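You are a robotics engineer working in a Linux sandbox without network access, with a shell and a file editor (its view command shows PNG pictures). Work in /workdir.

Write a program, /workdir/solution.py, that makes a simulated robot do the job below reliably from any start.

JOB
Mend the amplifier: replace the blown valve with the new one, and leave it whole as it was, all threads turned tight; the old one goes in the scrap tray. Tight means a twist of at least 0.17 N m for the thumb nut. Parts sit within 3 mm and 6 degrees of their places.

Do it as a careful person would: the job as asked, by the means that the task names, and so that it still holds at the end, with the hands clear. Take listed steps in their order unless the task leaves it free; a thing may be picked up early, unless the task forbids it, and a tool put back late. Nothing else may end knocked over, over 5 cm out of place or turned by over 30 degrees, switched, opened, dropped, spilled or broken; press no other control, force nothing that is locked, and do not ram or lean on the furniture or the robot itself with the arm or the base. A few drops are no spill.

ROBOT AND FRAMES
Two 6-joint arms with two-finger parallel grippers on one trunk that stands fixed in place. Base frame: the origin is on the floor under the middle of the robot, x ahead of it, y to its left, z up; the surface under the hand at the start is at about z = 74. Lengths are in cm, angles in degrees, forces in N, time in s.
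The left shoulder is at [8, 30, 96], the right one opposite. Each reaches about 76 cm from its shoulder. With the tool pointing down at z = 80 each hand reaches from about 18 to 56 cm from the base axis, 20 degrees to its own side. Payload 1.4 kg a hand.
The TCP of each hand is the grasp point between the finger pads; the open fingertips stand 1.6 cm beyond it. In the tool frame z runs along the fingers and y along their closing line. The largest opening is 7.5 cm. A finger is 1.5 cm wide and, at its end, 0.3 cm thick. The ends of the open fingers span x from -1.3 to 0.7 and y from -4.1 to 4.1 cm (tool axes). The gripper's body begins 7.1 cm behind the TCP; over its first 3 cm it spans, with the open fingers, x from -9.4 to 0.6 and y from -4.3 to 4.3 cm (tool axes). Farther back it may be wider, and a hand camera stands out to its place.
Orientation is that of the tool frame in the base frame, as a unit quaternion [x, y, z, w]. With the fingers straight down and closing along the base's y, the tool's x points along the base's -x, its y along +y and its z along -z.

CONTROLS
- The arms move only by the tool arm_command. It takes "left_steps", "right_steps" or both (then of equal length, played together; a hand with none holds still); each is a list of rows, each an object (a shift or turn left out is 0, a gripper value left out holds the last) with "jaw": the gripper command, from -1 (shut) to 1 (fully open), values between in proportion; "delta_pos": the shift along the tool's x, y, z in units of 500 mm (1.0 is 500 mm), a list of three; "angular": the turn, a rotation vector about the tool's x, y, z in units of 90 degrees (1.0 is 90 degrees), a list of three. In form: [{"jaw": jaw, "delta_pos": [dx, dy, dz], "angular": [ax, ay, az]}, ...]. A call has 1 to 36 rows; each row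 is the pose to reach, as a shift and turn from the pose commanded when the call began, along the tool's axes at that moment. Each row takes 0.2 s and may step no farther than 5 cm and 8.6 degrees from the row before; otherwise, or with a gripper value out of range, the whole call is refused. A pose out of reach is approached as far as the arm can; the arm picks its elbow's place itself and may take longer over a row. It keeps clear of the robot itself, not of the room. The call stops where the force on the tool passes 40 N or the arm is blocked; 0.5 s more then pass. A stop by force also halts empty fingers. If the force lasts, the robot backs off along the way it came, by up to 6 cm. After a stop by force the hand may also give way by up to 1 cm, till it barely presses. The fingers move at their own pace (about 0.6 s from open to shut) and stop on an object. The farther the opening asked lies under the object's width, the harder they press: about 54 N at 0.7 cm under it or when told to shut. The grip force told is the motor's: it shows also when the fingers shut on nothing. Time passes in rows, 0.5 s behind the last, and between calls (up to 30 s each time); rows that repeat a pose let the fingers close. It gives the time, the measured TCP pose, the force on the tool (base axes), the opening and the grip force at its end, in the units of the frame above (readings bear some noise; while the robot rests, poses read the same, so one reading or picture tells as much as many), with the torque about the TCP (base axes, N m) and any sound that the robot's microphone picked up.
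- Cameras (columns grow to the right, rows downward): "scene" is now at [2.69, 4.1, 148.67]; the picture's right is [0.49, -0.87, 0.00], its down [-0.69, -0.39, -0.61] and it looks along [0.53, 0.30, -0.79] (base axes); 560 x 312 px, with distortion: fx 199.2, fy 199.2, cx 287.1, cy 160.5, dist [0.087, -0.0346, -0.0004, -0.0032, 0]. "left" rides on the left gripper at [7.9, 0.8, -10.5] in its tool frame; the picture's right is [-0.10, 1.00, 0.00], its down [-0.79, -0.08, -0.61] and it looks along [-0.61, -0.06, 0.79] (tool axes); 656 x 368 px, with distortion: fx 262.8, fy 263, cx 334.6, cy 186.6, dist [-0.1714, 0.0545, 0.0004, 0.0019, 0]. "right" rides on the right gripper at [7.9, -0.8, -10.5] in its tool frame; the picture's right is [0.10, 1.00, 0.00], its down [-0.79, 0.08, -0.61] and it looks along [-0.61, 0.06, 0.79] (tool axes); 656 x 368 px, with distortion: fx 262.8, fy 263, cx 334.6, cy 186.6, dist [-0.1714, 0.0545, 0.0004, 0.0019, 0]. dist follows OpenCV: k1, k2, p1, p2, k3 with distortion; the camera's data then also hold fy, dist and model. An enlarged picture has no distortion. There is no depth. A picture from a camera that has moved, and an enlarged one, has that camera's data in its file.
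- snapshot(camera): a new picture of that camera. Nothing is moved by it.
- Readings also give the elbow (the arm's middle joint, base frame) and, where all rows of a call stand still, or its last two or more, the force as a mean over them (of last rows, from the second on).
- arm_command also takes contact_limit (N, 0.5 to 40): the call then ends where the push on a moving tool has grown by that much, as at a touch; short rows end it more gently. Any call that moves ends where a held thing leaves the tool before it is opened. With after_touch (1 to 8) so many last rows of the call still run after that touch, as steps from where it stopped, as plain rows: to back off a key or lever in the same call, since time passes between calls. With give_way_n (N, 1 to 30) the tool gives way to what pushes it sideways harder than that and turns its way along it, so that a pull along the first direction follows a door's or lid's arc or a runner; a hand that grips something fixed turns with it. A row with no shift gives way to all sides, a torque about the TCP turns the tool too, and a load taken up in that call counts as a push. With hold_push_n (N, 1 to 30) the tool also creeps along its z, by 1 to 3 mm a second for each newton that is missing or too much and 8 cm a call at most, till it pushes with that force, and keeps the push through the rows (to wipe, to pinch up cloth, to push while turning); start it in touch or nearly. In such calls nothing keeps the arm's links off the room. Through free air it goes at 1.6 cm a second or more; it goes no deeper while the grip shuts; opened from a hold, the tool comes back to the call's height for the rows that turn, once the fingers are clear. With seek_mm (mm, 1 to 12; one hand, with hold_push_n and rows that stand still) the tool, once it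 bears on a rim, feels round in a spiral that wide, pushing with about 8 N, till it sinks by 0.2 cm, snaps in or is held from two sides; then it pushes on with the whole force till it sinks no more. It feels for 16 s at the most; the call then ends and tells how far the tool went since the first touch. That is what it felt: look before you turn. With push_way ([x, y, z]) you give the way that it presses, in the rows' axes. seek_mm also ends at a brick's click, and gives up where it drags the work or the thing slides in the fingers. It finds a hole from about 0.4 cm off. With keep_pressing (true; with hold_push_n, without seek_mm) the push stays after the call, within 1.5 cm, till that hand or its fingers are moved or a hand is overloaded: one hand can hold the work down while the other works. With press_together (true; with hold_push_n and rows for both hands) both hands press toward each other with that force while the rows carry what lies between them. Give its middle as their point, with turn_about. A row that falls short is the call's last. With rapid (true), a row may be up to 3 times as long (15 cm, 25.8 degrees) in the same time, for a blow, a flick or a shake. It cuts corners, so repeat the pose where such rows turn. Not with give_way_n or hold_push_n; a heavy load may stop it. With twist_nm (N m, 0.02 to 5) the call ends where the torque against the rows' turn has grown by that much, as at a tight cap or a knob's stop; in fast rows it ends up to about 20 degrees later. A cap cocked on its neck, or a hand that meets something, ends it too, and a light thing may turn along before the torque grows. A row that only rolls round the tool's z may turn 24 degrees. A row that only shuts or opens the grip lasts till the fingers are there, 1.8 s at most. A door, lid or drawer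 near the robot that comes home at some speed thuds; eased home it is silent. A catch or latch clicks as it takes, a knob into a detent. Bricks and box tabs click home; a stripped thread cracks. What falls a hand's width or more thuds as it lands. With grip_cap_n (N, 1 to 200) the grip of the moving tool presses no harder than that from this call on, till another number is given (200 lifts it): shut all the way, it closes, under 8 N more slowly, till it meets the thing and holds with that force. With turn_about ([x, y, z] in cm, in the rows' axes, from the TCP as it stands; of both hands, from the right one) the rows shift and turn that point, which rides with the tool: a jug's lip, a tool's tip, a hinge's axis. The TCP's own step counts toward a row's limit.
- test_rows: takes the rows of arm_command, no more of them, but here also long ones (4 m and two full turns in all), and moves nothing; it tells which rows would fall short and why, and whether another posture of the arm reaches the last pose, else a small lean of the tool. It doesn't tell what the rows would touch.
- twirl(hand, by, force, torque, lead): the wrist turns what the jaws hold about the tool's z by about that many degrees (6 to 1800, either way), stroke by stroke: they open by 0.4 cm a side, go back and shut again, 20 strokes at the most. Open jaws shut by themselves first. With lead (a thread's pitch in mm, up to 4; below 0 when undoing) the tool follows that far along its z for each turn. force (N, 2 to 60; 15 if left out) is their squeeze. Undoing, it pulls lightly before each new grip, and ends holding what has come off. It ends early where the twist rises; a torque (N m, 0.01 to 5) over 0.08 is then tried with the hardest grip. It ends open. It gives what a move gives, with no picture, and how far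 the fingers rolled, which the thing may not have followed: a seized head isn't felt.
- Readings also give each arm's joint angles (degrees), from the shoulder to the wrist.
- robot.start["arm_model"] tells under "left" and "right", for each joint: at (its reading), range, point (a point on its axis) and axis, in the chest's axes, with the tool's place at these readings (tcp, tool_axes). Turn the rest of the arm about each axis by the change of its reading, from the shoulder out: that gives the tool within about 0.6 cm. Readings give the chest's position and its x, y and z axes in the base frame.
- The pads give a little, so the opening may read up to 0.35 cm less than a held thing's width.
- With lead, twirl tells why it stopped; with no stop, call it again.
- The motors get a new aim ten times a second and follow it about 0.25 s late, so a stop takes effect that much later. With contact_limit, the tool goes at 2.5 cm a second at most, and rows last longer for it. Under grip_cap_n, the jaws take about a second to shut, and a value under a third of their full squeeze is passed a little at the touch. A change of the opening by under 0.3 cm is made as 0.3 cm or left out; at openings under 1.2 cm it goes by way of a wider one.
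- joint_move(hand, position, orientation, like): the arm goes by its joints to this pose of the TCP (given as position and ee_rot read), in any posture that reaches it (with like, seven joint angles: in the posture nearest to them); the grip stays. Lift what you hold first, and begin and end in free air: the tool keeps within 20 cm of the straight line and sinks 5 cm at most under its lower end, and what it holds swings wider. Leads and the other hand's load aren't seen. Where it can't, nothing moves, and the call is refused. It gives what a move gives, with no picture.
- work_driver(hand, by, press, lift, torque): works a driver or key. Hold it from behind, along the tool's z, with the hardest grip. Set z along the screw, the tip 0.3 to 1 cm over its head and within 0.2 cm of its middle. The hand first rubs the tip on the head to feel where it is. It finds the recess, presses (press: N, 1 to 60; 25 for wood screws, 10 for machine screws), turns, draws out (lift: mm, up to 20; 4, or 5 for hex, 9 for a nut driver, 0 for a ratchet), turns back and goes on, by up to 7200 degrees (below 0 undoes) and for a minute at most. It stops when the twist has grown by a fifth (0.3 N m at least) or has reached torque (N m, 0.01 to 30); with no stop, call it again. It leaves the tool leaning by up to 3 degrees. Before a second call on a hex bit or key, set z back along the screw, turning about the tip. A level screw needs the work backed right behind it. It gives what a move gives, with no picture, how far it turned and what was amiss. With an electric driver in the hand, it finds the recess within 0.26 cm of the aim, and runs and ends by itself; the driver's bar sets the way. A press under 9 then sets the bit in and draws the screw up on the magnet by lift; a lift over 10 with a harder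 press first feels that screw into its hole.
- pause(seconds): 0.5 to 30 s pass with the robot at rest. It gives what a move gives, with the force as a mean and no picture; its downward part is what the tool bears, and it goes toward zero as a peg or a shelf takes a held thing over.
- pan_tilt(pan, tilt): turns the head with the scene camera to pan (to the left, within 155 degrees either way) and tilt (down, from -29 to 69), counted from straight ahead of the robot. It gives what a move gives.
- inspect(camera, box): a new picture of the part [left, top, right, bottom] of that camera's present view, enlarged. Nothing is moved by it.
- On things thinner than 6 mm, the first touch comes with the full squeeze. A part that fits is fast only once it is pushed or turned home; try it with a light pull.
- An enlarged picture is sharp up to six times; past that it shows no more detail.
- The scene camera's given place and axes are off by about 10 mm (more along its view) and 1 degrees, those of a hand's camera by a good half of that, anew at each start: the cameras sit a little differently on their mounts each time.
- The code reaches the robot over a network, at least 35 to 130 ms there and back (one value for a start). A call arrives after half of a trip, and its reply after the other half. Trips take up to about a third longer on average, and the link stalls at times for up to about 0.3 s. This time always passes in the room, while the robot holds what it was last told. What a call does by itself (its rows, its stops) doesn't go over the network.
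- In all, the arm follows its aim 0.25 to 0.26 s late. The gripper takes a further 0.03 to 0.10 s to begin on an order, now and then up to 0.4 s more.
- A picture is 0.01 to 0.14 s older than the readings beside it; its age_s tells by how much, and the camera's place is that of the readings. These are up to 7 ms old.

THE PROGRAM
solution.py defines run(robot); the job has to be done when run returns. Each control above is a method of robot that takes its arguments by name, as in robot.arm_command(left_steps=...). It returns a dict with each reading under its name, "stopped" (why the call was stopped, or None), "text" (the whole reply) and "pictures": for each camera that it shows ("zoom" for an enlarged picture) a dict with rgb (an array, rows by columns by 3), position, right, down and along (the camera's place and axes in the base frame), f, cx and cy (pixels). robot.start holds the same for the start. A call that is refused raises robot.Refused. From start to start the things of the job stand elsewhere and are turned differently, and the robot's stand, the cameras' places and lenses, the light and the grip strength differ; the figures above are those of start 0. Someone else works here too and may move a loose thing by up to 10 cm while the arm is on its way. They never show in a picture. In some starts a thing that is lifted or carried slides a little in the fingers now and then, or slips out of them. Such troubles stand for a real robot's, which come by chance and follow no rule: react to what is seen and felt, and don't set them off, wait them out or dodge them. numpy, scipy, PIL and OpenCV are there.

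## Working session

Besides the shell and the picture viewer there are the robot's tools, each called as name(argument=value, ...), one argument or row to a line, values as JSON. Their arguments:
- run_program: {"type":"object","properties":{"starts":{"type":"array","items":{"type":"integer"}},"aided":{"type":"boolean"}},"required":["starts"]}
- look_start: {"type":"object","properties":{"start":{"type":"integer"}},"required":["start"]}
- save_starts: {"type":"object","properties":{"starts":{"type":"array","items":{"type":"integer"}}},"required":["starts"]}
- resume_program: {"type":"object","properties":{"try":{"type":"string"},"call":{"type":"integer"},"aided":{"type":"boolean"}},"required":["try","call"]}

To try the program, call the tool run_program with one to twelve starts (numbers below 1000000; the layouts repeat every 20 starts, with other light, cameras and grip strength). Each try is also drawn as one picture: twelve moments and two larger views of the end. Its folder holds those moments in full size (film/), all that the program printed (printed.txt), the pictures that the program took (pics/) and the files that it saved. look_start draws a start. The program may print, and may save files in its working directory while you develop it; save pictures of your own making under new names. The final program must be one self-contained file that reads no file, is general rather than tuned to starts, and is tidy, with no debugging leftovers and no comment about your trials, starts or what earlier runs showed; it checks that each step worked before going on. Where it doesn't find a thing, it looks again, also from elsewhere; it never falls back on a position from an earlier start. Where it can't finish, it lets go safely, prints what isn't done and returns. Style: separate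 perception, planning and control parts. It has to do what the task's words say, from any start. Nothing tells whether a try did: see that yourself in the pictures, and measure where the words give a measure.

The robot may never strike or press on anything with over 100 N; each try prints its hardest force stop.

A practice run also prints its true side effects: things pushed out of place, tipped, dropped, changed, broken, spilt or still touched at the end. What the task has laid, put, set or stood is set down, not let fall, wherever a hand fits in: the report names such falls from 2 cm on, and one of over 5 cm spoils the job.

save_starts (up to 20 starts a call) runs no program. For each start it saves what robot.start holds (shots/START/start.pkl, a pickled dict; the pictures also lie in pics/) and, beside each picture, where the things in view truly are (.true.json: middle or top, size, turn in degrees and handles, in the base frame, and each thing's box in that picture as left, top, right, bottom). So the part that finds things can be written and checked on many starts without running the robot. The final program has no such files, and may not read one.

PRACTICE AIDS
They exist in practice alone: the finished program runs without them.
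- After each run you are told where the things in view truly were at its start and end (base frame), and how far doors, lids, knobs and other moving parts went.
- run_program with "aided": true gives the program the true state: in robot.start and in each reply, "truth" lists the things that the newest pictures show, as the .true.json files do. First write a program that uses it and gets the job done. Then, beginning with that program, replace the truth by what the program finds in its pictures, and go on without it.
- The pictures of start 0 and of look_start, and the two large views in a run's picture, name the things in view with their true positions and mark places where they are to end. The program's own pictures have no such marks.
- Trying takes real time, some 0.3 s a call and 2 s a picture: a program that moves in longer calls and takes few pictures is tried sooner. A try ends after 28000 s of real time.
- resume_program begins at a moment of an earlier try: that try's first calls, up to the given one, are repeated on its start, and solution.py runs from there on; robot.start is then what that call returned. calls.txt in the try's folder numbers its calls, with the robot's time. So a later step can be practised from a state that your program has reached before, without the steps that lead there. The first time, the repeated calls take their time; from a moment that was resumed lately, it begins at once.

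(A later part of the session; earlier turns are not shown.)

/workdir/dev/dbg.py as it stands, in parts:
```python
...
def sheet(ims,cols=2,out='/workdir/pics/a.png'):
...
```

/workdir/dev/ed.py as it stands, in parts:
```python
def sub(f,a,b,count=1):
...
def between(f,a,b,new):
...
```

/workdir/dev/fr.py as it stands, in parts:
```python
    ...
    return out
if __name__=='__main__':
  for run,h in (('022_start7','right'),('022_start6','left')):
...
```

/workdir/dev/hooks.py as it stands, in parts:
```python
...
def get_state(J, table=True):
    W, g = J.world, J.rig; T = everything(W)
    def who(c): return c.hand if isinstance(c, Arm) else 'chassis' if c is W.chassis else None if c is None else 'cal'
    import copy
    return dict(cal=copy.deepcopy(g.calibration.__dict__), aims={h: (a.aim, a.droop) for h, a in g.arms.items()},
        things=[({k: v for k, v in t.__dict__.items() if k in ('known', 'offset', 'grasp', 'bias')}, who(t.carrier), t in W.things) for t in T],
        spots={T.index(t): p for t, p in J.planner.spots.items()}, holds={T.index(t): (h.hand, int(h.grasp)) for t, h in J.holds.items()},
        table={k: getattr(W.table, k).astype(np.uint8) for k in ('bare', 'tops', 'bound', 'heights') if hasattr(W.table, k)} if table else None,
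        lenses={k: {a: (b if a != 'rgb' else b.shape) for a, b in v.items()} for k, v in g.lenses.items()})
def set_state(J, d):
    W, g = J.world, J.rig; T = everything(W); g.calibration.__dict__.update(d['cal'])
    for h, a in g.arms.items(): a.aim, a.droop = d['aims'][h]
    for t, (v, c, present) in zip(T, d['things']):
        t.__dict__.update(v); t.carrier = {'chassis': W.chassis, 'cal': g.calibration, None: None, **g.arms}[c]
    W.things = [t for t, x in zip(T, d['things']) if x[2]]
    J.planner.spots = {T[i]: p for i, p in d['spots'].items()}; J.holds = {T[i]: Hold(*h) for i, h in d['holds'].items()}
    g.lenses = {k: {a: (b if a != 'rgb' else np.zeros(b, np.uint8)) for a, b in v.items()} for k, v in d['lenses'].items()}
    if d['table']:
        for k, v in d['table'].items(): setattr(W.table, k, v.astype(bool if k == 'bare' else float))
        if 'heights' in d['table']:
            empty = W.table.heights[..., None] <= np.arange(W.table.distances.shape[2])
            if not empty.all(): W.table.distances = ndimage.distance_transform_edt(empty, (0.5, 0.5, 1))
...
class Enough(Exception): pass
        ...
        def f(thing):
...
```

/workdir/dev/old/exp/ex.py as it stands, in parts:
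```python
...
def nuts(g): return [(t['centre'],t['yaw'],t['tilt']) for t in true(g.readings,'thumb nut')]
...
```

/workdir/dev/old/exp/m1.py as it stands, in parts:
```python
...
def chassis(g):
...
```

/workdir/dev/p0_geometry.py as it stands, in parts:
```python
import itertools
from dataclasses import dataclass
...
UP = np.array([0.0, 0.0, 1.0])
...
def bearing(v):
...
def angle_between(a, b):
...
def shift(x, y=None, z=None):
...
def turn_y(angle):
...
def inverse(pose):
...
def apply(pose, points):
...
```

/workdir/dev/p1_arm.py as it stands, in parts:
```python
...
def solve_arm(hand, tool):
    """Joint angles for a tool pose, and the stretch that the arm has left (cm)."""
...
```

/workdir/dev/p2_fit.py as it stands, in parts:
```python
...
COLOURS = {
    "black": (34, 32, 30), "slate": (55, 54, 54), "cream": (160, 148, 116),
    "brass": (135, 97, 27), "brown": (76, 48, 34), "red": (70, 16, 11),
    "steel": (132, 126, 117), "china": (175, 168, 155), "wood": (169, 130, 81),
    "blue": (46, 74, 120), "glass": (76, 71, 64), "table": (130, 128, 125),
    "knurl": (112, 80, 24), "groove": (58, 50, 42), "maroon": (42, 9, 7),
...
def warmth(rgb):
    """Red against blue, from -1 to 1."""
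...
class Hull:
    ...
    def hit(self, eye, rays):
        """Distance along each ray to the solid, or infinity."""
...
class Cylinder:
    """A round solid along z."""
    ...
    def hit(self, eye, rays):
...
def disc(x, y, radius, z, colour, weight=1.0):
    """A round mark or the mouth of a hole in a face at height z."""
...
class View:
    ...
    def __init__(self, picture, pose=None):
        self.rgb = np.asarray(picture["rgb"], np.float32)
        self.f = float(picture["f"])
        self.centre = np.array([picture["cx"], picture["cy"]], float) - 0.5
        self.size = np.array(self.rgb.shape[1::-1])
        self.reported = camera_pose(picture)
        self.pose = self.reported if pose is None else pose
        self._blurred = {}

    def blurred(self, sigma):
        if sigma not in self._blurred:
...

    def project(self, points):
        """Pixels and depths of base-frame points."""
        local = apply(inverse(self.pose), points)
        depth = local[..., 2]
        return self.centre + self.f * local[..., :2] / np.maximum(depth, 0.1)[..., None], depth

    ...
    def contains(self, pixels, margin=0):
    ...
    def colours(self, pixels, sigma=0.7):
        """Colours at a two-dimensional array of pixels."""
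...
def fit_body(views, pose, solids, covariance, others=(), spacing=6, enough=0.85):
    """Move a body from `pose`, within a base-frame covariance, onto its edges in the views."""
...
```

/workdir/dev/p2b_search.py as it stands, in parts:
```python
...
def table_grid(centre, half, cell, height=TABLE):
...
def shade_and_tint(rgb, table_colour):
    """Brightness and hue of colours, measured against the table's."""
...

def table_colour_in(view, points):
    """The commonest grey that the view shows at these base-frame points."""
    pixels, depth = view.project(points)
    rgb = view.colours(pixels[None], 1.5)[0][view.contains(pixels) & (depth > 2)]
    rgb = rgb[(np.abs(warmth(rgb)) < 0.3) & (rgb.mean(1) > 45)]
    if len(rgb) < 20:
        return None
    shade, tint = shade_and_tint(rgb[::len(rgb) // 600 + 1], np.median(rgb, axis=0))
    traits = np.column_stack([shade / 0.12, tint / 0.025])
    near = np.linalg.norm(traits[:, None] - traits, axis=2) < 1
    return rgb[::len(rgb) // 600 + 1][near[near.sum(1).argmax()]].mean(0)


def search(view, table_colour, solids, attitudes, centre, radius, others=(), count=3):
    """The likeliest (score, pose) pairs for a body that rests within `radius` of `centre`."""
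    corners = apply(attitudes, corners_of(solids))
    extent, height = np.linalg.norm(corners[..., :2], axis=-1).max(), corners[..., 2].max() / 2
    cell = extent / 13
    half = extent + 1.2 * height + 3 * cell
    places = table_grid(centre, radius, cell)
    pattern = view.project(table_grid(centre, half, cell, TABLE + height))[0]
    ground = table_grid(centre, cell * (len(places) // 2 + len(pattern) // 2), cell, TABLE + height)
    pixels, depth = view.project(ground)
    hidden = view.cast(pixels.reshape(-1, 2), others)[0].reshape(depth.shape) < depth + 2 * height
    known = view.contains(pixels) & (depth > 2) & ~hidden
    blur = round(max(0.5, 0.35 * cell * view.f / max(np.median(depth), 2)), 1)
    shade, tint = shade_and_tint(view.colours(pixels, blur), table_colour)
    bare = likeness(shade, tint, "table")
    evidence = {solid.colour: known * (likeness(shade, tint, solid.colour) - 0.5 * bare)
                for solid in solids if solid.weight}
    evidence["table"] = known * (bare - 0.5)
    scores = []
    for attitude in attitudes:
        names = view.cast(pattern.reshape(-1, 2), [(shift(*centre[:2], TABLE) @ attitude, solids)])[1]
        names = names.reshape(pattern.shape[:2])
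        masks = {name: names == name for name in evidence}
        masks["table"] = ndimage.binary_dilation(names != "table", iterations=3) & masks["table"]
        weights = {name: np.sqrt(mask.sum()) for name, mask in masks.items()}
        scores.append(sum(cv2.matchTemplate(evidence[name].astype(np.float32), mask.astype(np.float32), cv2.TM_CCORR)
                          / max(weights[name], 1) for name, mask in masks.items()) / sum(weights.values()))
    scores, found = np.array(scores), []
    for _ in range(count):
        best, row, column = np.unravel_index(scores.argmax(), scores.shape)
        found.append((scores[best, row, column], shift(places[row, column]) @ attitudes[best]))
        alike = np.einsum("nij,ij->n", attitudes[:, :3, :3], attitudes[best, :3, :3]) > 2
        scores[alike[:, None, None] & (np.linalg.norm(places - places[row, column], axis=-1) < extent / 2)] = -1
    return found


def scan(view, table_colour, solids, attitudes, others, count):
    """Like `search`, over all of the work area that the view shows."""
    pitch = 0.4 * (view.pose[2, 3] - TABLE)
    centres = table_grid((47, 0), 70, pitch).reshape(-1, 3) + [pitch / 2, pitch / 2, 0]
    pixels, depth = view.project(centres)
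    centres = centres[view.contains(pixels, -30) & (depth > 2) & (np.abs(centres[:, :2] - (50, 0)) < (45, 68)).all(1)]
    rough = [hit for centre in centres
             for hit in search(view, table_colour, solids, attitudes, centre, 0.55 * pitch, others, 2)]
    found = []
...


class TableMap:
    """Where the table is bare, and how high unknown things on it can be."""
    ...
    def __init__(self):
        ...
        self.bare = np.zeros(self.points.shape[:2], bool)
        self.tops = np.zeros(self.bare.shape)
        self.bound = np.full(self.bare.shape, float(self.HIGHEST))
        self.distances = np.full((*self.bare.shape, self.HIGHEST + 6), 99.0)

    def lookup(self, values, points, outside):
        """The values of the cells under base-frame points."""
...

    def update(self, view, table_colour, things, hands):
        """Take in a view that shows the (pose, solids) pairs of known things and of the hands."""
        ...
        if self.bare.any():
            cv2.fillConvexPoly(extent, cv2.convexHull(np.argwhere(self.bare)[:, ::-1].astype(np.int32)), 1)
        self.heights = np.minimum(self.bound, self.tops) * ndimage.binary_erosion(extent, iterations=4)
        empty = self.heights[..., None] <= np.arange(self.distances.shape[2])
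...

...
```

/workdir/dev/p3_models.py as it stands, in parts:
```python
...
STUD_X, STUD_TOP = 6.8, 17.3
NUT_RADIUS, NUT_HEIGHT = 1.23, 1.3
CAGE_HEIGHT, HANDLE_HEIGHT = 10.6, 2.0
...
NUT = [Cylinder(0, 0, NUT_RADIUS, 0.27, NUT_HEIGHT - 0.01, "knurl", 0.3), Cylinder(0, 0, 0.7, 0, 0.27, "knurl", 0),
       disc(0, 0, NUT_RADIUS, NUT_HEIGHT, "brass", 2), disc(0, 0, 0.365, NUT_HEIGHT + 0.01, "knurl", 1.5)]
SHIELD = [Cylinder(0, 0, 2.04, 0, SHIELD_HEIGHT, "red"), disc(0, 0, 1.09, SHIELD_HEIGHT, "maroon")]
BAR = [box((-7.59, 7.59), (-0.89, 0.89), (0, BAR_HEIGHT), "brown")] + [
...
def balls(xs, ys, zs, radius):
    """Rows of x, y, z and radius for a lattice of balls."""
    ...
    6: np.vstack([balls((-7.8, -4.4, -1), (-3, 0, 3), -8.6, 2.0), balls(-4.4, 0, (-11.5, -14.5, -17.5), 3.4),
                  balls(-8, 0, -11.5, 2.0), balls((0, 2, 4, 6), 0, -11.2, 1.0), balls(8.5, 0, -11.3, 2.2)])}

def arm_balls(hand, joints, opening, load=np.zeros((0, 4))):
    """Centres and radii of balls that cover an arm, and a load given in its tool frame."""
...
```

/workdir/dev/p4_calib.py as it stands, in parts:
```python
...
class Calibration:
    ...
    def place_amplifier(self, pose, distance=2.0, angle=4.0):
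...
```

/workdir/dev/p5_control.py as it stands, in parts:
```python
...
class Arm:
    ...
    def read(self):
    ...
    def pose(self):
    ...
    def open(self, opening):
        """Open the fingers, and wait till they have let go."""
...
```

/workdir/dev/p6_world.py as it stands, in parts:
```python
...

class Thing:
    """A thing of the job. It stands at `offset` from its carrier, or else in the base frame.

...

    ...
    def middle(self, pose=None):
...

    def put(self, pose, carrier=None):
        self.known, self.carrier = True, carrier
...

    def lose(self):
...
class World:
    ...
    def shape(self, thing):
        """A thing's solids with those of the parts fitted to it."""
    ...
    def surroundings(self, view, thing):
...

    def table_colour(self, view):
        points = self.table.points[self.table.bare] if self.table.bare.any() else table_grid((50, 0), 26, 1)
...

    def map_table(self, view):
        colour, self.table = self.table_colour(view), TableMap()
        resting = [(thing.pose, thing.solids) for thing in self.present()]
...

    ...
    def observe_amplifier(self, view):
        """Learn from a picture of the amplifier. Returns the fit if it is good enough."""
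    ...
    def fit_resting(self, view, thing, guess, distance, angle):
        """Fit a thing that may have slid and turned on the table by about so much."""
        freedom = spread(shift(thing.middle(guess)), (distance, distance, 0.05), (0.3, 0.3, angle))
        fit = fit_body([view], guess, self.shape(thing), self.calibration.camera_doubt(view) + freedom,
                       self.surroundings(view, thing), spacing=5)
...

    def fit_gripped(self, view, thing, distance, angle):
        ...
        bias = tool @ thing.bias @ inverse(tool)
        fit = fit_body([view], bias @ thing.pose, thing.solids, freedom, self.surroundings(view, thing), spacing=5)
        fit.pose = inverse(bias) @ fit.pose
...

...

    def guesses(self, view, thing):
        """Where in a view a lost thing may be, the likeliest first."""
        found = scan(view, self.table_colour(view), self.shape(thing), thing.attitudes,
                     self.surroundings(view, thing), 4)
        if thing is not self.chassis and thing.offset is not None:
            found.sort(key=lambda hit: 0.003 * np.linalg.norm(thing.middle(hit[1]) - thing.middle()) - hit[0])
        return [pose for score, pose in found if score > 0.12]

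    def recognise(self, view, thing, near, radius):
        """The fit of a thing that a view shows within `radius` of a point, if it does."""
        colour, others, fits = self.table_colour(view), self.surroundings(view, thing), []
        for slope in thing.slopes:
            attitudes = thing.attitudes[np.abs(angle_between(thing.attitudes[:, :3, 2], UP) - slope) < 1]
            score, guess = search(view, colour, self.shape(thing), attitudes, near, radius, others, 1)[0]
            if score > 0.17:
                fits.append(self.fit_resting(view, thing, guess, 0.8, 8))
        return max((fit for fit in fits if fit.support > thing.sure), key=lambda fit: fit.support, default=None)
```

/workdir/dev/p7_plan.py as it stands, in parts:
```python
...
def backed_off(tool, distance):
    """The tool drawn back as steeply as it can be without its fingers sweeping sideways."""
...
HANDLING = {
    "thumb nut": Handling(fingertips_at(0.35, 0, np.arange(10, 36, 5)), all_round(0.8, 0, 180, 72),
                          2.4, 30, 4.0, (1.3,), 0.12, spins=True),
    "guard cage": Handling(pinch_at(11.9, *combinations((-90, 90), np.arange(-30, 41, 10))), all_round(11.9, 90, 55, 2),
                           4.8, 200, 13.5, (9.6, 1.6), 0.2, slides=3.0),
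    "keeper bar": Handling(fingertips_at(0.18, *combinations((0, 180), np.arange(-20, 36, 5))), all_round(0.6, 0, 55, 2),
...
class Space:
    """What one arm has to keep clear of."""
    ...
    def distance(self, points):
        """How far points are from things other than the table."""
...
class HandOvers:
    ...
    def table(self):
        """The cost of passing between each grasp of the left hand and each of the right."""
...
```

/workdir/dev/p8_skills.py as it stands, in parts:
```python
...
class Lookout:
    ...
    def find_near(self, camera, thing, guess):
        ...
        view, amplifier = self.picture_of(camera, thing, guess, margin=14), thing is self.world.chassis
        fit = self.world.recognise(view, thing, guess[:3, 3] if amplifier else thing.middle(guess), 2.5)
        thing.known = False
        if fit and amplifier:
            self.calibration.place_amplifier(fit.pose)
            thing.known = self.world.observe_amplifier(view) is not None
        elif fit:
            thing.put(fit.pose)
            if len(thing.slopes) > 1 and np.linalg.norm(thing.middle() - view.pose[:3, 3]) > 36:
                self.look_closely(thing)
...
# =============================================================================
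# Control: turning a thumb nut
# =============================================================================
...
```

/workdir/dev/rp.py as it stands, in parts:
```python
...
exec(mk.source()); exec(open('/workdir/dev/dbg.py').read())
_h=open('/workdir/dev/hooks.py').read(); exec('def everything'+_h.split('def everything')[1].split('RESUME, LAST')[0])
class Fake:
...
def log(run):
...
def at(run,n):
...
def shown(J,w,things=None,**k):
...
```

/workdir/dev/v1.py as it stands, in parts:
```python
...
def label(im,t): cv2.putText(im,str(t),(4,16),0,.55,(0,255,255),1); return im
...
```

```bash
cd /workdir/dev && cat > nutset.py <<'EOF'
exec(open('/workdir/dev/rp.py').read())
import glob
def collect(runs):
    out=[]
    for run in runs:
        L,V,S=log(run); last=None
        for v in V:
            # last known truth of a nut on the table
            for n,k,r in L[max(0,v['n']-1):v['n']]:
                ts=[t for t in r.get('truth') or [] if t['name']=='thumb nut' and t['centre'][2]<75.6]
            if not ts or v['camera']=='scene': continue
            t=ts[0]; c=np.array(t['centre']); d=np.linalg.norm(c-v['pose'][:3,3])
            if d<36 and v['f']>600: out.append((run,v['n'],t,d))
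    return out
if __name__=='__main__':
    D=collect(['025_start2','025_start8','025_start12']); ims=[]
    print(len(D),[(r[-2:],n,t['tilt'],round(d)) for r,n,t,d in D])
    for r,n,t,d in D:
        J,w=at(r,n); 
        m=np.abs(warmth(w.blurred(2))-0.6)<0.25; lab,c=ndimage.label(m)
        if not c: continue
        k=np.argmax(np.bincount(lab.ravel())[1:])+1; cy,cx=ndimage.center_of_mass(lab==k); h=2.1*w.f/d
        im=cv2.getRectSubPix(w.rgb.astype(np.uint8),(int(2*h),int(2*h)),(cx,cy)); im=cv2.resize((255*(im/255)**0.7).astype(np.uint8)[...,::-1],(170,170),interpolation=cv2.INTER_AREA); cv2.putText(im,'%s %d t%d'%(r[9:],n,t['tilt']),(2,12),0,0.42,(255,0,0),1); ims.append(im)
    sheet(ims[:40],8)
EOF
OMP_NUM_THREADS=1 python3 nutset.py
```

```text
44 [('t2', 106, 180, 21), ('t2', 112, 180, 18), ('t2', 126, 180, 17), ('t2', 154, 90, 19), ('t2', 156, 90, 19), ('t2', 202, 90, 19), ('t2', 205, 90, 19), ('t2', 226, 90, 21), ('t2', 227, 90, 21), ('t2', 254, 90, 19), ('t2', 260, 90, 18), ('t2', 277, 90, 17), ('t2', 290, 90, 20), ('t2', 296, 90, 18), ('t2', 298, 90, 18), ('t2', 299, 90, 18), ('t8', 105, 0, 19), ('t8', 111, 0, 17), ('t8', 151, 180, 20), ('t8', 157, 180, 17), ('t8', 183, 0, 19), ('t8', 185, 0, 30), ('t8', 191, 0, 16), ('t8', 217, 180, 20), ('t8', 223, 180, 18), ('t8', 225, 180, 18), ('t8', 238, 180, 20), ('t8', 244, 180, 17), ('t8', 271, 180, 19), ('t8', 277, 180, 16), ('12', 104, 0, 21), ('12', 110, 0, 20), ('12', 112, 0, 20), ('12', 113, 0, 20), ('12', 114, 0, 20), ('12', 141, 0, 21), ('12', 147, 0, 20), ('12', 149, 0, 20), ('12', 150, 0, 20), ('12', 163, 0, 21), ('12', 169, 0, 20), ('12', 171, 0, 20), ('12', 172, 0, 20), ('12', 173, 0, 20)]
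```

View /workdir/pics/a.png

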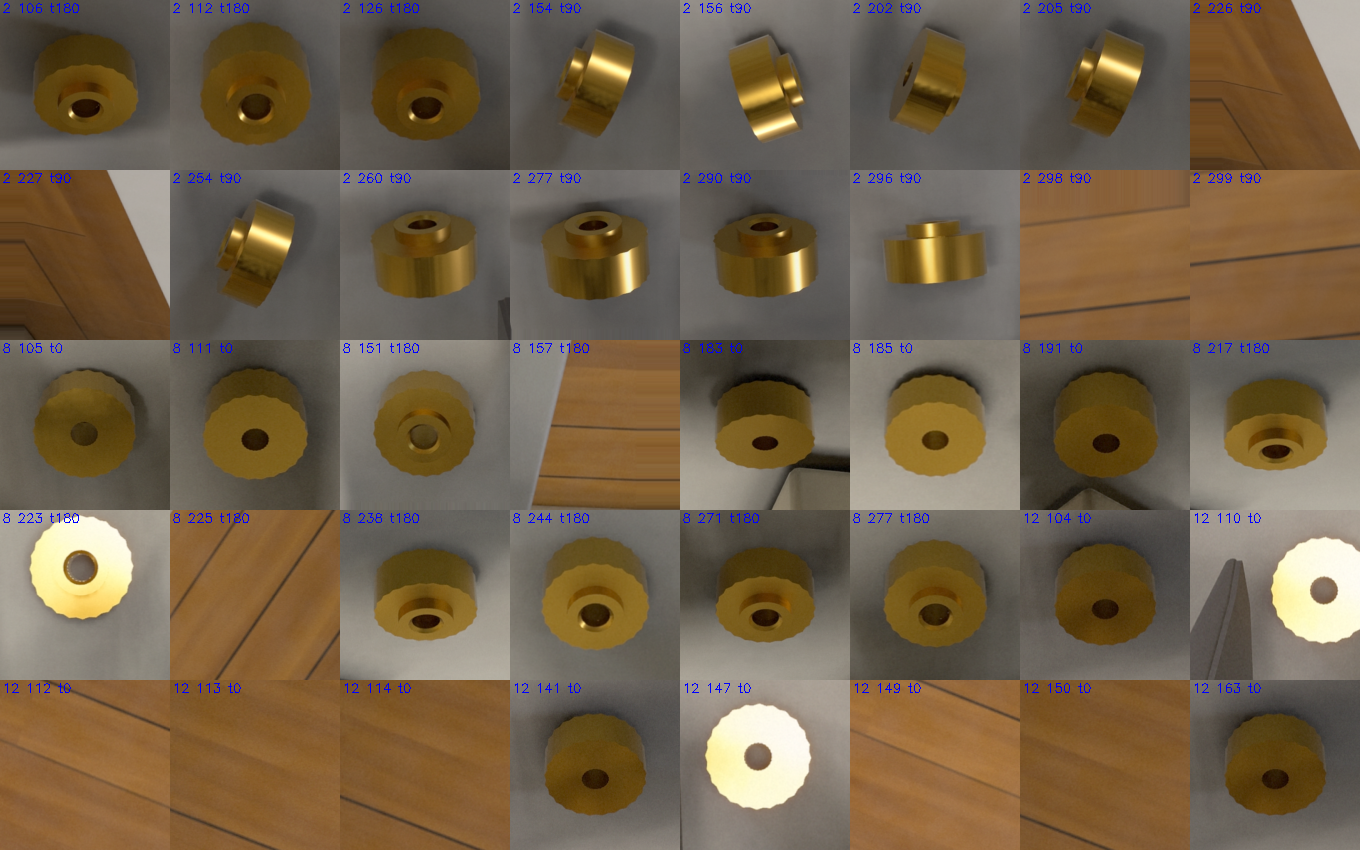

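```bash
cd /workdir/dev && sed -n '/DROP 0/,$p' ../runs/025_start4/trace.txt | grep -v "travel" | head -24 | cut -c1-170; sed -n '/DROP 0/,$p' ../runs/025_start2/trace.txt | sed -n '12,24p' | cut -c1-330; cat > /tmp/q.py <<'EOF'
exec(open('/workdir/dev/rp.py').read())
L,V,S=log('025_start4'); print([(v['n'],v['camera'],round(v['f'])) for v in V if 146<v['n']<207])
n=[v['n'] for v in V if v['n']>146 and v['camera']=='scene'][0]
J,w=at('025_start4',n); nut=J.world.nuts[0]
im=shown(J,w,[],scale=2); p=w.project(np.array([58.2,5.9,74.6]))[0]*2; cv2.circle(im,(int(p[0]),int(p[1])),22,(0,0,255),1)
cv2.imwrite('/workdir/pics/a.png',im)
for s,g in scan(w,J.world.table_colour(w),nut.solids,nut.attitudes,J.world.surroundings(w,nut),6): print(round(s,2),g[:3,3],round(g[2,2]))
print(search(w,J.world.table_colour(w),nut.solids,nut.attitudes,np.array([58.2,5.9,74]),2,J.world.surroundings(w,nut),1)[0][0])
EOF
OMP_NUM_THREADS=1 python3 /tmp/q.py
```

```text
 146  224.2 == DROP 0
 147  226.8 recover(thumb nut)
 147  226.8   back_off()
 153  235.9   survey((amplifier,thumb nut))
 157  237.3     observe_amplifier(view157) -> fit 0.95/555  
 158  237.3         fit_resting(view158, thumb nut, @[55.4 66.  74. ], 0.80, 8) -> fit 0.11/6  
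 158  237.3         fit_resting(view158, thumb nut, @[55.9 66.9 75.2], 0.80, 8) -> fit 0.19/11  
 158  237.3         fit_resting(view158, thumb nut, @[55.  65.7 75.3], 0.80, 8) -> fit 0.16/1  
 158  237.3       find_near(scene, thumb nut, @[55.3 66.3 75.2]) ->  thumb nut at [54.53  6.95 80.57] err [-3.67  1.05  5.97] tilt 30.0/180 
 159  237.3         fit_resting(view159, thumb nut, @[65.9 22.4 74. ], 0.80, 8) -> fit 0.00/0  
 159  237.3         fit_resting(view159, thumb nut, @[66.5 22.  75.2], 0.80, 8) -> fit 0.11/6  
 159  237.3         fit_resting(view159, thumb nut, @[66.2 22.3 75.3], 0.80, 8) -> fit 0.00/0  
 159  237.3       find_near(scene, thumb nut, @[66.  21.6 75.2]) ->  thumb nut at [54.53  6.95 80.57] err [-3.67  1.05  5.97] tilt 30.0/180 
 160  237.3         fit_resting(view160, thumb nut, @[55.3 66.1 74. ], 0.80, 8) -> fit 0.11/6  
 160  237.3         fit_resting(view160, thumb nut, @[55.8 66.8 75.2], 0.80, 8) -> fit 0.16/9  
 160  237.3         fit_resting(view160, thumb nut, @[54.7 65.5 75.3], 0.80, 8) -> fit 0.16/1  
 160  237.3       find_near(scene, thumb nut, @[53.5 64.2 75.2]) ->  thumb nut at [54.53  6.95 80.57] err [-3.67  1.05  5.97] tilt 30.0/180 
 161  237.3         fit_resting(view161, thumb nut, @[28.  26.1 74. ], 0.80, 8) -> fit 0.09/6  
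 161  237.3         fit_resting(view161, thumb nut, @[28.3 26.6 75.2], 0.80, 8) -> fit 0.10/7  
 161  237.3         fit_resting(view161, thumb nut, @[28.1 26.2 75.3], 0.80, 8) -> fit 0.19/2  
 161  237.3       find_near(scene, thumb nut, @[28.4 26.6 75.2]) ->  thumb nut at [54.53  6.95 80.57] err [-3.67  1.05  5.97] tilt 30.0/180 
 161  237.3     find_in(view156, thumb nut) ->  thumb nut at [54.53  6.95 80.57] err [-3.67  1.05  5.97] tilt 30.0/180 cpu 8.0
 165  247.8         fit_resting(view165, thumb nut, @[65.1 24.  74. ], 0.80, 8) -> fit 0.00/0  
 165  247.8         fit_resting(view165, thumb nut, @[65.8 23.6 75.2], 0.80, 8) -> fit 0.10/6  
 106  178.9             fit_resting(view106, thumb nut, @[37.4 27.7 74. ], 0.80, 8) -> fit 0.85/276  
 106  178.9             fit_resting(view106, thumb nut, @[37.6 27.4 75.2], 0.80, 8) -> fit 0.44/144  
 106  178.9             fit_resting(view106, thumb nut, @[37.8 27.7 75.3], 0.80, 8) -> fit 0.81/42  
 106  178.9           find_near(left, thumb nut, @[37.6 27.6 74. ]) ->  thumb nut at [37.66 27.73 74.36] err [-0.84  0.13 -0.24] tilt 0.1/180 
 106  178.9       find_near(scene, thumb nut, @[37.8 27.6 75.2]) ->  thumb nut at [37.66 27.73 74.36] err [-0.84  0.13 -0.24] tilt 0.1/180 
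 106  178.9     find_in(view102, thumb nut) ->  thumb nut at [37.66 27.73 74.36] err [-0.84  0.13 -0.24] tilt 0.1/180 cpu 7.8
 107  182.5     travel(left, @[ 23.2  54.6 102. ]) -> None  
 110  183.6 found thumb nut at [37.66 27.73 74.36] err [-0.84  0.13 -0.24] tilt 0.1/180
 110  183.6 bring(thumb nut, .)
 110  183.6   transfer(thumb nut, .) -> l2 cost 9.7  
 110  183.6   grasp(thumb nut, l2, @[37.7 27.7 73.7])
 111  188.1     travel(left, @[37.3 27.9 80.1], 3.75) -> None  
 112  188.1       fit_resting(view112, thumb nut, @[37.7 27.7 73.7], 0.60, 4) -> fit 0.81/179  
[(153, 'scene', 217), (156, 'scene', 217), (157, 'scene', 764), (158, 'scene', 1306), (159, 'scene', 1278), (160, 'scene', 1304), (161, 'scene', 1280), (164, 'scene', 217), (165, 'scene', 1282), (166, 'scene', 1280), (167, 'scene', 1280), (170, 'scene', 217), (171, 'scene', 1327), (172, 'scene', 1325), (173, 'scene', 1292), (174, 'scene', 1290), (176, 'right', 230), (177, 'right', 1289), (178, 'right', 1285), (179, 'right', 1295), (180, 'right', 1350), (182, 'right', 230), (183, 'right', 1280), (184, 'right', 1365), (187, 'left', 230), (188, 'left', 1320), (189, 'left', 1363), (190, 'left', 1340), (191, 'left', 1256), (193, 'left', 230), (194, 'left', 1276), (195, 'left', 1264), (196, 'left', 1303), (197, 'left', 1309), (200, 'right', 230), (201, 'right', 1277), (202, 'right', 1251), (204, 'right', 230), (205, 'right', 1328), (206, 'right', 1328)]
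0.4 [55.45 66.3  75.23] 0
0.38 [53.5  64.19 75.23] 0
0.28 [28.29 26.48 75.23] 0
0.26 [66.   21.59 75.23] 0
0.16 [ 77.98 -40.74  74.  ] 1
0.22070788894737917
```

View /workdir/pics/a.png

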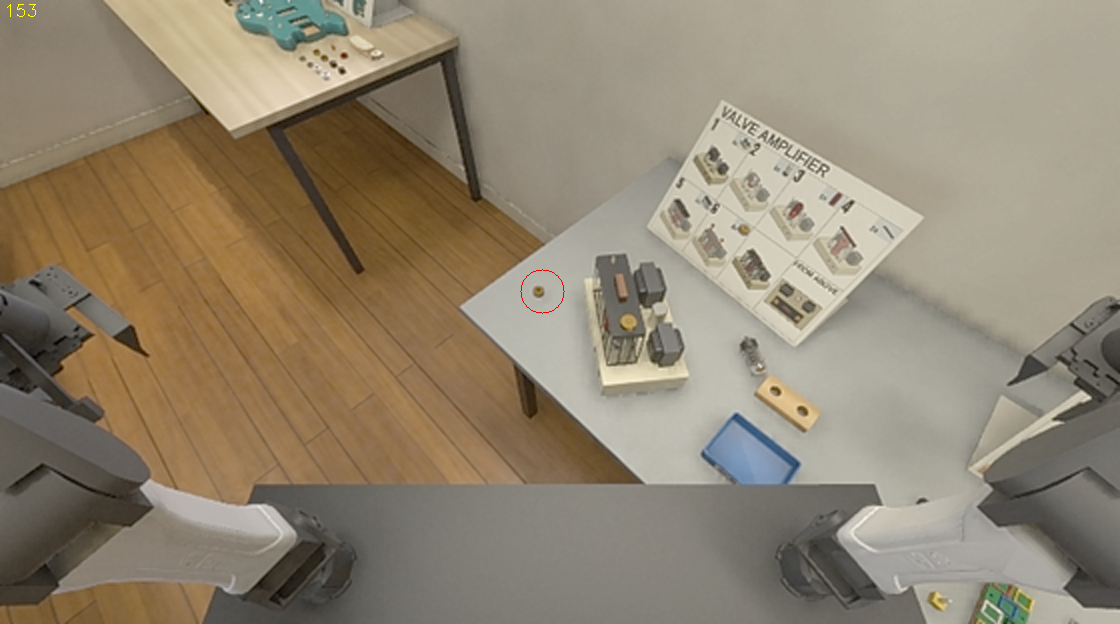

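```bash
cd /workdir/dev && cat > /tmp/q.py <<'EOF'
exec(open('/workdir/dev/rp.py').read())
L,V,S=log('025_start2')
for i in range(110,115):
    n,k,r=L[i]
    if n=='arm_command': print(i+1,len(k['left_steps']),np.round(k['left_steps'][-1]['delta_pos'],3)*50,r['time_s'],r['left_position'],r['left_contact_force'],r['left_torque'],r['left_width'],r['left_joint angles'],(r['stopped'] or '')[60:])
J,w=at('025_start2',112); W=J.world; nut=W.nuts[0]; a=J.arms['left']; sp=Space(W,'left',[nut])
tool=nut.pose@HANDLING['thumb nut'].grasps[2]
for back in (4.5,2.5,0):
    t=backed_off(tool,back); q=solve_arm('left',t)[0]; c,r=arm_balls('left',q,3.75); d=sp.distance(c)-r; i=np.argsort(d)[:2]
    print(back,q.round(0),[(round(d[j],2),r[j],apply(inverse(t),c[j]).round(1),apply(inverse(W.chassis.pose),c[j]).round(1)) for j in i])
print([(t['name'],t['centre'],t['yaw']) for t in L[114][2]['truth'] if t['name'] in('guard cage',)])
EOF
OMP_NUM_THREADS=1 python3 /tmp/q.py; ls ../runs/025_start2/film | head -3; grep -n "^11[2-5]\b" ../runs/025_start2/calls.txt | cut -c1-200
```

```text
111 14 [ 23.   -27.15  14.4 ] 188.1 [38.57, 27.52, 82.14] [-10.5, 1.0, 15.6] [-0.1, -2.27, 0.13] 3.85 [3.4, 11.4, 0.0, 131.8, 12.5, 84.5, -13.5] 
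113 2 [ 0.75 -0.    2.  ] 189.3 [38.71, 27.5, 81.43] [-24.1, 2.2, 28.1] [0.01, -4.17, 0.29] 3.83 [3.4, 12.2, 0.0, 133.3, 9.2, 84.6, -13.5] 
114 1 [ 1.7  -0.25  2.3 ] 190.1 [38.72, 27.71, 82.06] [2.3, -0.7, 1.1] [0.01, -0.09, -0.09] 3.9 [3.1, 11.0, 0.0, 133.0, 10.5, 84.7, -13.4] ts limit at 52 N (the readings are from after the stop); the commanded pose is now the measured one
115 4 [-1.6   0.   -2.85] 191.5 [38.8, 27.69, 84.39] [0.9, 0.1, -1.9] [-0.01, -0.07, 0.08] 3.9 [3.1, 8.3, 0.0, 129.4, 17.7, 84.6, -13.8] 
4.5 [ -3.  15. 131.  14.  -6.  16.] [(np.float64(0.56), np.float64(1.8), array([-7. ,  3.5, -6. ]), array([-9.1, -5.1, 14.2])), (np.float64(0.65), np.float64(2.0), array([-7.8,  3. , -8.6]), array([-8.7, -5.3, 16.9]))]
2.5 [ -3.  19. 133.   9.  -6.  16.] [(np.float64(0.49), np.float64(2.0), array([-7.8,  3. , -8.6]), array([-8.7, -5.3, 14.9])), (np.float64(0.56), np.float64(1.8), array([-7. ,  3.5, -6. ]), array([-9.1, -5.1, 12.2]))]
0 [ -3.  24. 134.   3.  -6.  16.] [(np.float64(0.49), np.float64(2.0), array([-7.8,  3. , -8.6]), array([-8.7, -5.3, 12.4])), (np.float64(0.56), np.float64(1.8), array([-7. ,  3.5, -6. ]), array([-9.1, -5.1,  9.7]))]
[('guard cage', [46.8, 19.6, 85.7], -100.0)]
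00_0s.png
01_29s.png
02_59s.png
112:112 188.2 s inspect
113:113 189.3 s arm_command
114:114 190.1 s arm_command
115:115 191.5 s arm_command
```

```bash
cd /workdir/dev && cat > /tmp/e6.py <<'EOF'
exec(open('/workdir/dev/ed.py').read())
sub('p3_models.py','''                  balls(-8, 0, -11.5, 2.0),''','''                  balls(-8.5, np.linspace(-3.4, 3.4, 5), -8, 1.3), balls(-8.5, (-3.4, 3.4), -9.4, 1.3),
                  balls(-8, 0, -11.5, 2.0),''')
between('p3_models.py','NUT = [','SHIELD = ','''NUT = [Cylinder(0, 0, NUT_RADIUS, COLLAR + 0.01, NUT_HEIGHT - 0.01, "knurl", 0.3), Cylinder(0, 0, 0.68, 0, COLLAR, "knurl", 0.3),
       disc(0, 0, NUT_RADIUS, NUT_HEIGHT, "brass", 2), disc(0, 0, 0.34, NUT_HEIGHT + 0.01, "knurl", 1.5),
       disc(0, 0, NUT_RADIUS, COLLAR, "brass", 2), disc(0, 0, 0.34, -0.01, "groove", 1.5)]
''')
sub('p3_models.py','NUT_RADIUS, NUT_HEIGHT = 1.23, 1.3','NUT_RADIUS, NUT_HEIGHT, COLLAR = 1.23, 1.3, 0.3')
sub('p2_fit.py','''    def project(self, points):''','''    def without_glare(self):
        """The same view, with what is blinding white painted as brass."""
        dulled = copy.copy(self)
        glare = np.clip((self.rgb[..., 1:2] - 185) / 30, 0, 1) * np.clip((self.rgb[..., :1] - 215) / 25, 0, 1)
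        dulled.rgb, dulled._blurred = self.rgb + glare * (1.3 * np.float32(COLOURS["brass"]) - self.rgb), {}
        return dulled

    def project(self, points):''')
sub('p0_geometry.py','import itertools','import copy\nimport itertools')
sub('p2b_search.py','''def search(view, table_colour, solids, attitudes, centre, radius, others=(), count=3):
    """The likeliest (score, pose) pairs for a body that rests within `radius` of `centre`."""''','''def search(view, table, solids, attitudes, centre, radius, others=(), count=3):
    """The likeliest (score, pose) pairs for a body that rests on a table within `radius` of `centre`."""''')
sub('p2b_search.py','''    shade, tint = shade_and_tint(view.colours(pixels, blur), table_colour)
    bare = likeness''','''    shade, tint = shade_and_tint(view.colours(pixels, blur), table.colour_in(view))
    bare = likeness''')
sub('p2b_search.py','''    scores, found = np.array(scores), []
''','''    scores, found = np.where(table.lookup(table.beyond, places, False), -1, scores), []
''')
sub('p2b_search.py','def scan(view, table_colour,','def scan(view, table,')
sub('p2b_search.py','search(view, table_colour, solids','search(view, table, solids',2)
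between('p2b_search.py','def table_colour_in','def search','''def commonest_grey(rgb):
    rgb = rgb[(np.abs(warmth(rgb)) < 0.3) & (rgb.mean(1) > 45)]
    if len(rgb) < 20:
        return np.array(COLOURS["table"], float)
    some = rgb[::len(rgb) // 600 + 1]
    shade, tint = shade_and_tint(some, np.median(rgb, axis=0))
    traits = np.column_stack([shade / 0.12, tint / 0.025])
    near = cdist(traits, traits) < 1
    return some[near[near.sum(1).argmax()]].mean(0)


''')
sub('p2b_search.py','''    def update(self, view, table_colour, things, hands):''','''    def colour_in(self, view):
        """The colour that a view shows the table in."""
        if view.table_colour is None:
            points = self.points[self.bare] if self.bare.any() else table_grid((50, 0), 26, 1)
            pixels, depth = view.project(points.reshape(-1, 3)[:30000])
            view.table_colour = commonest_grey(view.colours(pixels[None], 1.5)[0][view.contains(pixels) & (depth > 2)])
        return view.table_colour

    def update(self, view, table_colour, things, hands):''')
sub('p2_fit.py','''        self._blurred = {}

    def blurred''','''        self.table_colour, self._blurred = None, {}

    def blurred''')
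sub('p2b_search.py','''        self.tops = np.zeros(self.bare.shape)
''','''        self.beyond = np.zeros(self.bare.shape, bool)
        self.tops = np.zeros(self.bare.shape)
''')
sub('p2b_search.py','''        self.heights = np''','''        self.beyond = seen & (extent == 0) & self.bare.any()
        self.heights = np''')
between('p6_world.py','    def table_colour(self','    def map_table','')
sub('p6_world.py','colour, self.table = self.table_colour(view), TableMap()','colour, self.table = self.table.colour_in(view), TableMap()')
between('p6_world.py','    def guesses(self',None,'''    def guesses(self, view, thing):
        """Where in a view a lost thing may be, the likeliest first."""
        found = scan(thing.shown_in(view), self.table, self.shape(thing), thing.attitudes,
                     self.surroundings(view, thing), 4)
        if thing is not self.chassis and thing.offset is not None:
            found.sort(key=lambda hit: 0.003 * np.linalg.norm(thing.middle(hit[1]) - thing.middle()) - hit[0])
        return [pose for score, pose in found if score > 0.1]

    def recognise(self, view, thing, near, radius):
        """The pose of a thing that a view shows within `radius` of a point, if it does."""
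        others, fits = self.surroundings(view, thing), []
        for slope in thing.slopes:
            attitudes = thing.attitudes[np.abs(angle_between(thing.attitudes[:, :3, 2], UP) - slope) < 1]
            found = search(thing.shown_in(view), self.table, self.shape(thing), attitudes, near, radius, others,
                           2 if slope == 90 else 1)
            fits += [self.fit_resting(view, thing, guess, 0.8, 8) for score, guess in found if score > 0.15]
        best = max(fits, key=lambda fit: fit.support, default=None)
        if best is None or best.support < thing.sure:
            return None
        return flat_nut(view, best.pose) if thing in self.nuts and abs(best.pose[2, 2]) > 0.9 else best.pose
''')
sub('p6_world.py','''class Thing:''','''def face_roughness(view, centre):
    """How much the brightness changes across a flat nut's upper face, between its hole and its rim."""
    radii, angles = np.linspace(0.42, 0.98, 15)[:, None], np.linspace(0, 2 * np.pi, 48, endpoint=False)
    points = centre + np.stack([radii * np.cos(angles), radii * np.sin(angles), 0 * radii * angles], -1)
    pixels, depth = view.project(points)
    shade = np.log(view.colours(pixels, round(max(0.7, 0.02 * view.f / depth.mean()), 1)).mean(-1) + 20)
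    return np.abs(shade[4:] + shade[:-4] - 2 * shade[2:-2]).max(0).mean()


def flat_nut(view, pose):
    """The pose of a nut that lies flat at about `pose`. Its collar shows if it is upside down."""
    upright = pose[2, 2] > 0
    face = apply(pose, (0, 0, NUT_HEIGHT if upright else COLLAR))
    if face_roughness(view, face) < 0.06:
        return shift(face - NUT_HEIGHT * UP)
    return shift(face + COLLAR * UP) @ turn_y(180)


class Thing:''')
sub('p6_world.py','''    def put(self, pose, carrier=None):''','''    def shown_in(self, view):
        return view.without_glare() if self.solids is NUT else view

    def put(self, pose, carrier=None):''')
sub('p6_world.py','''        fit = fit_body([view], guess, self.shape(thing), self''','''        fit = fit_body([thing.shown_in(view)], guess, self.shape(thing), self''')
sub('p6_world.py','''        fit = fit_body([view], bias @ thing.pose, thing.solids, freedom, self.surroundings(view, thing), spacing=5)''','''        fit = fit_body([thing.shown_in(view)], bias @ thing.pose, thing.solids, freedom,
                       self.surroundings(view, thing), spacing=5)''')
sub('p8_skills.py','''        fit = self.world.recognise(view, thing, guess[:3, 3] if amplifier else thing.middle(guess), 2.5)
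        thing.known = False
        if fit and amplifier:
            self.calibration.place_amplifier(fit.pose)
            thing.known = self.world.observe_amplifier(view) is not None
        elif fit:
            thing.put(fit.pose)
''','''        pose = self.world.recognise(view, thing, guess[:3, 3] if amplifier else thing.middle(guess), 2.5)
        thing.known = False
        if pose is not None and amplifier:
            self.calibration.place_amplifier(pose)
            thing.known = self.world.observe_amplifier(view) is not None
        elif pose is not None:
            thing.put(pose)
''')
sub('hooks.py',"for k in ('bare', 'tops', 'bound', 'heights')","for k in ('bare', 'beyond', 'tops', 'bound', 'heights')")
sub('hooks.py',"bool if k == 'bare' else float","bool if k in ('bare', 'beyond') else float")
EOF
python3 /tmp/e6.py; grep -n "table_colour" st3.py pl1.py | head; cat > nut2.py <<'EOF'
exec(open('/workdir/dev/nutset.py').read().split("if __name__")[0])
def main(runs):
  D=collect(runs); bad=0
  for r,n,t,d in D:
    J,w=at(r,n); W=J.world; nut=W.nuts[0]; c=np.array(t['centre'])
    px=w.project(c)[0]
    if not w.contains(px,10): continue
    nut.lose(); fits=[]; f0=W.fit_resting
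    def fr(*a): f=f0(*a); fits.append(f); return f
    W.fit_resting=fr
    p=W.recognise(w,nut,c,2.5)
    b=max(fits,key=lambda f:f.support) if fits else None
    rough=face_roughness(w,apply(b.pose,(0,0,NUT_HEIGHT if b.pose[2,2]>0 else COLLAR))) if b and abs(b.pose[2,2])>.9 else 0
    got=None if p is None else round(angle_between(p[:3,2],UP))
    print(r[9:],n,'true',t['tilt'],t['yaw'] if t['tilt']==90 else '','got',got,'' if got!=90 else round(bearing(p[:3,2])),'rough %.3f'%rough,['%d:%.2f'%(angle_between(f.pose[:3,2],UP).round(),f.support) for f in fits],'' if got is not None and abs(got-t['tilt'])<5 else '<<<<<')
main(sys.argv[1:])
EOF
OMP_NUM_THREADS=1 python3 nut2.py 025_start2 025_start8 025_start12 | tr -d "'"
```

```text
st3.py:8:    L,V=survey(s); M=TableMap(); w=mkview(V[2]); w.pose=S[s]['C']@w.pose; M.update(w,table_colour_in(w,table_grid((50,0),26,1).reshape(-1,3)),bodies(s),[(np.eye(4),TRUNK)]); return M,w
2 106 true 180  got 180  rough 0.356 [0:0.89, 90:0.47, 90:0.28, 180:0.80] 
2 112 true 180  got None  rough 0.000 [] <<<<<
2 126 true 180  got None  rough 0.000 [] <<<<<
2 154 true 90 -104.0 got None  rough 0.000 [0:0.17, 89:0.29, 89:0.31, 180:0.14] <<<<<
2 156 true 90 -104.0 got None  rough 0.000 [0:0.20, 90:0.33, 90:0.20, 180:0.17] <<<<<
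2 202 true 90 -104.0 got None  rough 0.000 [0:0.16, 90:0.24, 90:0.14, 180:0.12] <<<<<
2 205 true 90 -104.0 got None  rough 0.000 [0:0.16, 89:0.29, 89:0.34, 180:0.17] <<<<<
2 254 true 90 -104.0 got None  rough 0.000 [0:0.17, 89:0.31, 90:0.32, 180:0.15] <<<<<
2 260 true 90 -104.0 got 90 166 rough 0.000 [90:0.71, 90:0.71] 
2 277 true 90 -91.0 got 90 -1 rough 0.000 [1:0.18, 90:0.68, 90:0.66, 180:0.19] 
2 290 true 90 -91.0 got 90 -1 rough 0.000 [0:0.14, 90:0.74, 90:0.75, 180:0.14] 
2 296 true 90 -91.0 got None  rough 0.000 [0:0.14, 90:0.44, 93:0.47, 180:0.13] <<<<<
8 105 true 0  got 0  rough 0.048 [0:0.92, 90:0.16, 90:0.13, 180:0.71] 
8 111 true 0  got 0  rough 0.035 [0:0.97, 90:0.41, 90:0.28, 180:0.76] 
8 151 true 180  got 180  rough 0.362 [0:0.81, 90:0.24, 90:0.20, 180:0.71] 
8 157 true 180  got 180  rough 0.421 [0:0.89, 90:0.28, 90:0.27, 180:0.81] 
8 183 true 0  got 0  rough 0.027 [0:0.96, 180:0.74] 
8 185 true 0  got 0  rough 0.031 [0:0.97, 90:0.64, 90:0.27, 180:0.75] 
8 191 true 0  got 0  rough 0.046 [0:0.91, 90:0.26, 90:0.25, 180:0.69] 
8 217 true 180  got 180  rough 0.342 [0:0.86, 90:0.29, 90:0.32, 180:0.79] 
8 223 true 180  got 180  rough 0.350 [0:0.99, 90:0.20, 90:0.19, 180:0.93] 
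8 238 true 180  got 180  rough 0.356 [0:0.85, 90:0.29, 90:0.33, 180:0.80] 
8 244 true 180  got 180  rough 0.471 [0:0.88, 90:0.30, 90:0.27, 180:0.81] 
8 271 true 180  got 180  rough 0.344 [0:0.89, 90:0.26, 90:0.40, 180:0.79] 
8 277 true 180  got 180  rough 0.299 [0:0.85, 90:0.17, 90:0.31, 180:0.78] 
12 104 true 0  got 0  rough 0.058 [0:0.85, 89:0.56, 90:0.20, 180:0.64] 
12 110 true 0  got 0  rough 0.012 [0:0.92, 90:0.28, 90:0.26, 180:0.87] 
12 141 true 0  got 0  rough 0.052 [0:0.83, 89:0.56, 90:0.20, 180:0.63] 
12 147 true 0  got 0  rough 0.012 [0:0.91, 90:0.27, 90:0.16, 180:0.86] 
12 163 true 0  got 0  rough 0.055 [0:0.84, 89:0.56, 90:0.21, 180:0.62] 
12 169 true 0  got 0  rough 0.011 [0:0.92, 90:0.26, 90:0.15, 180:0.86] 
```

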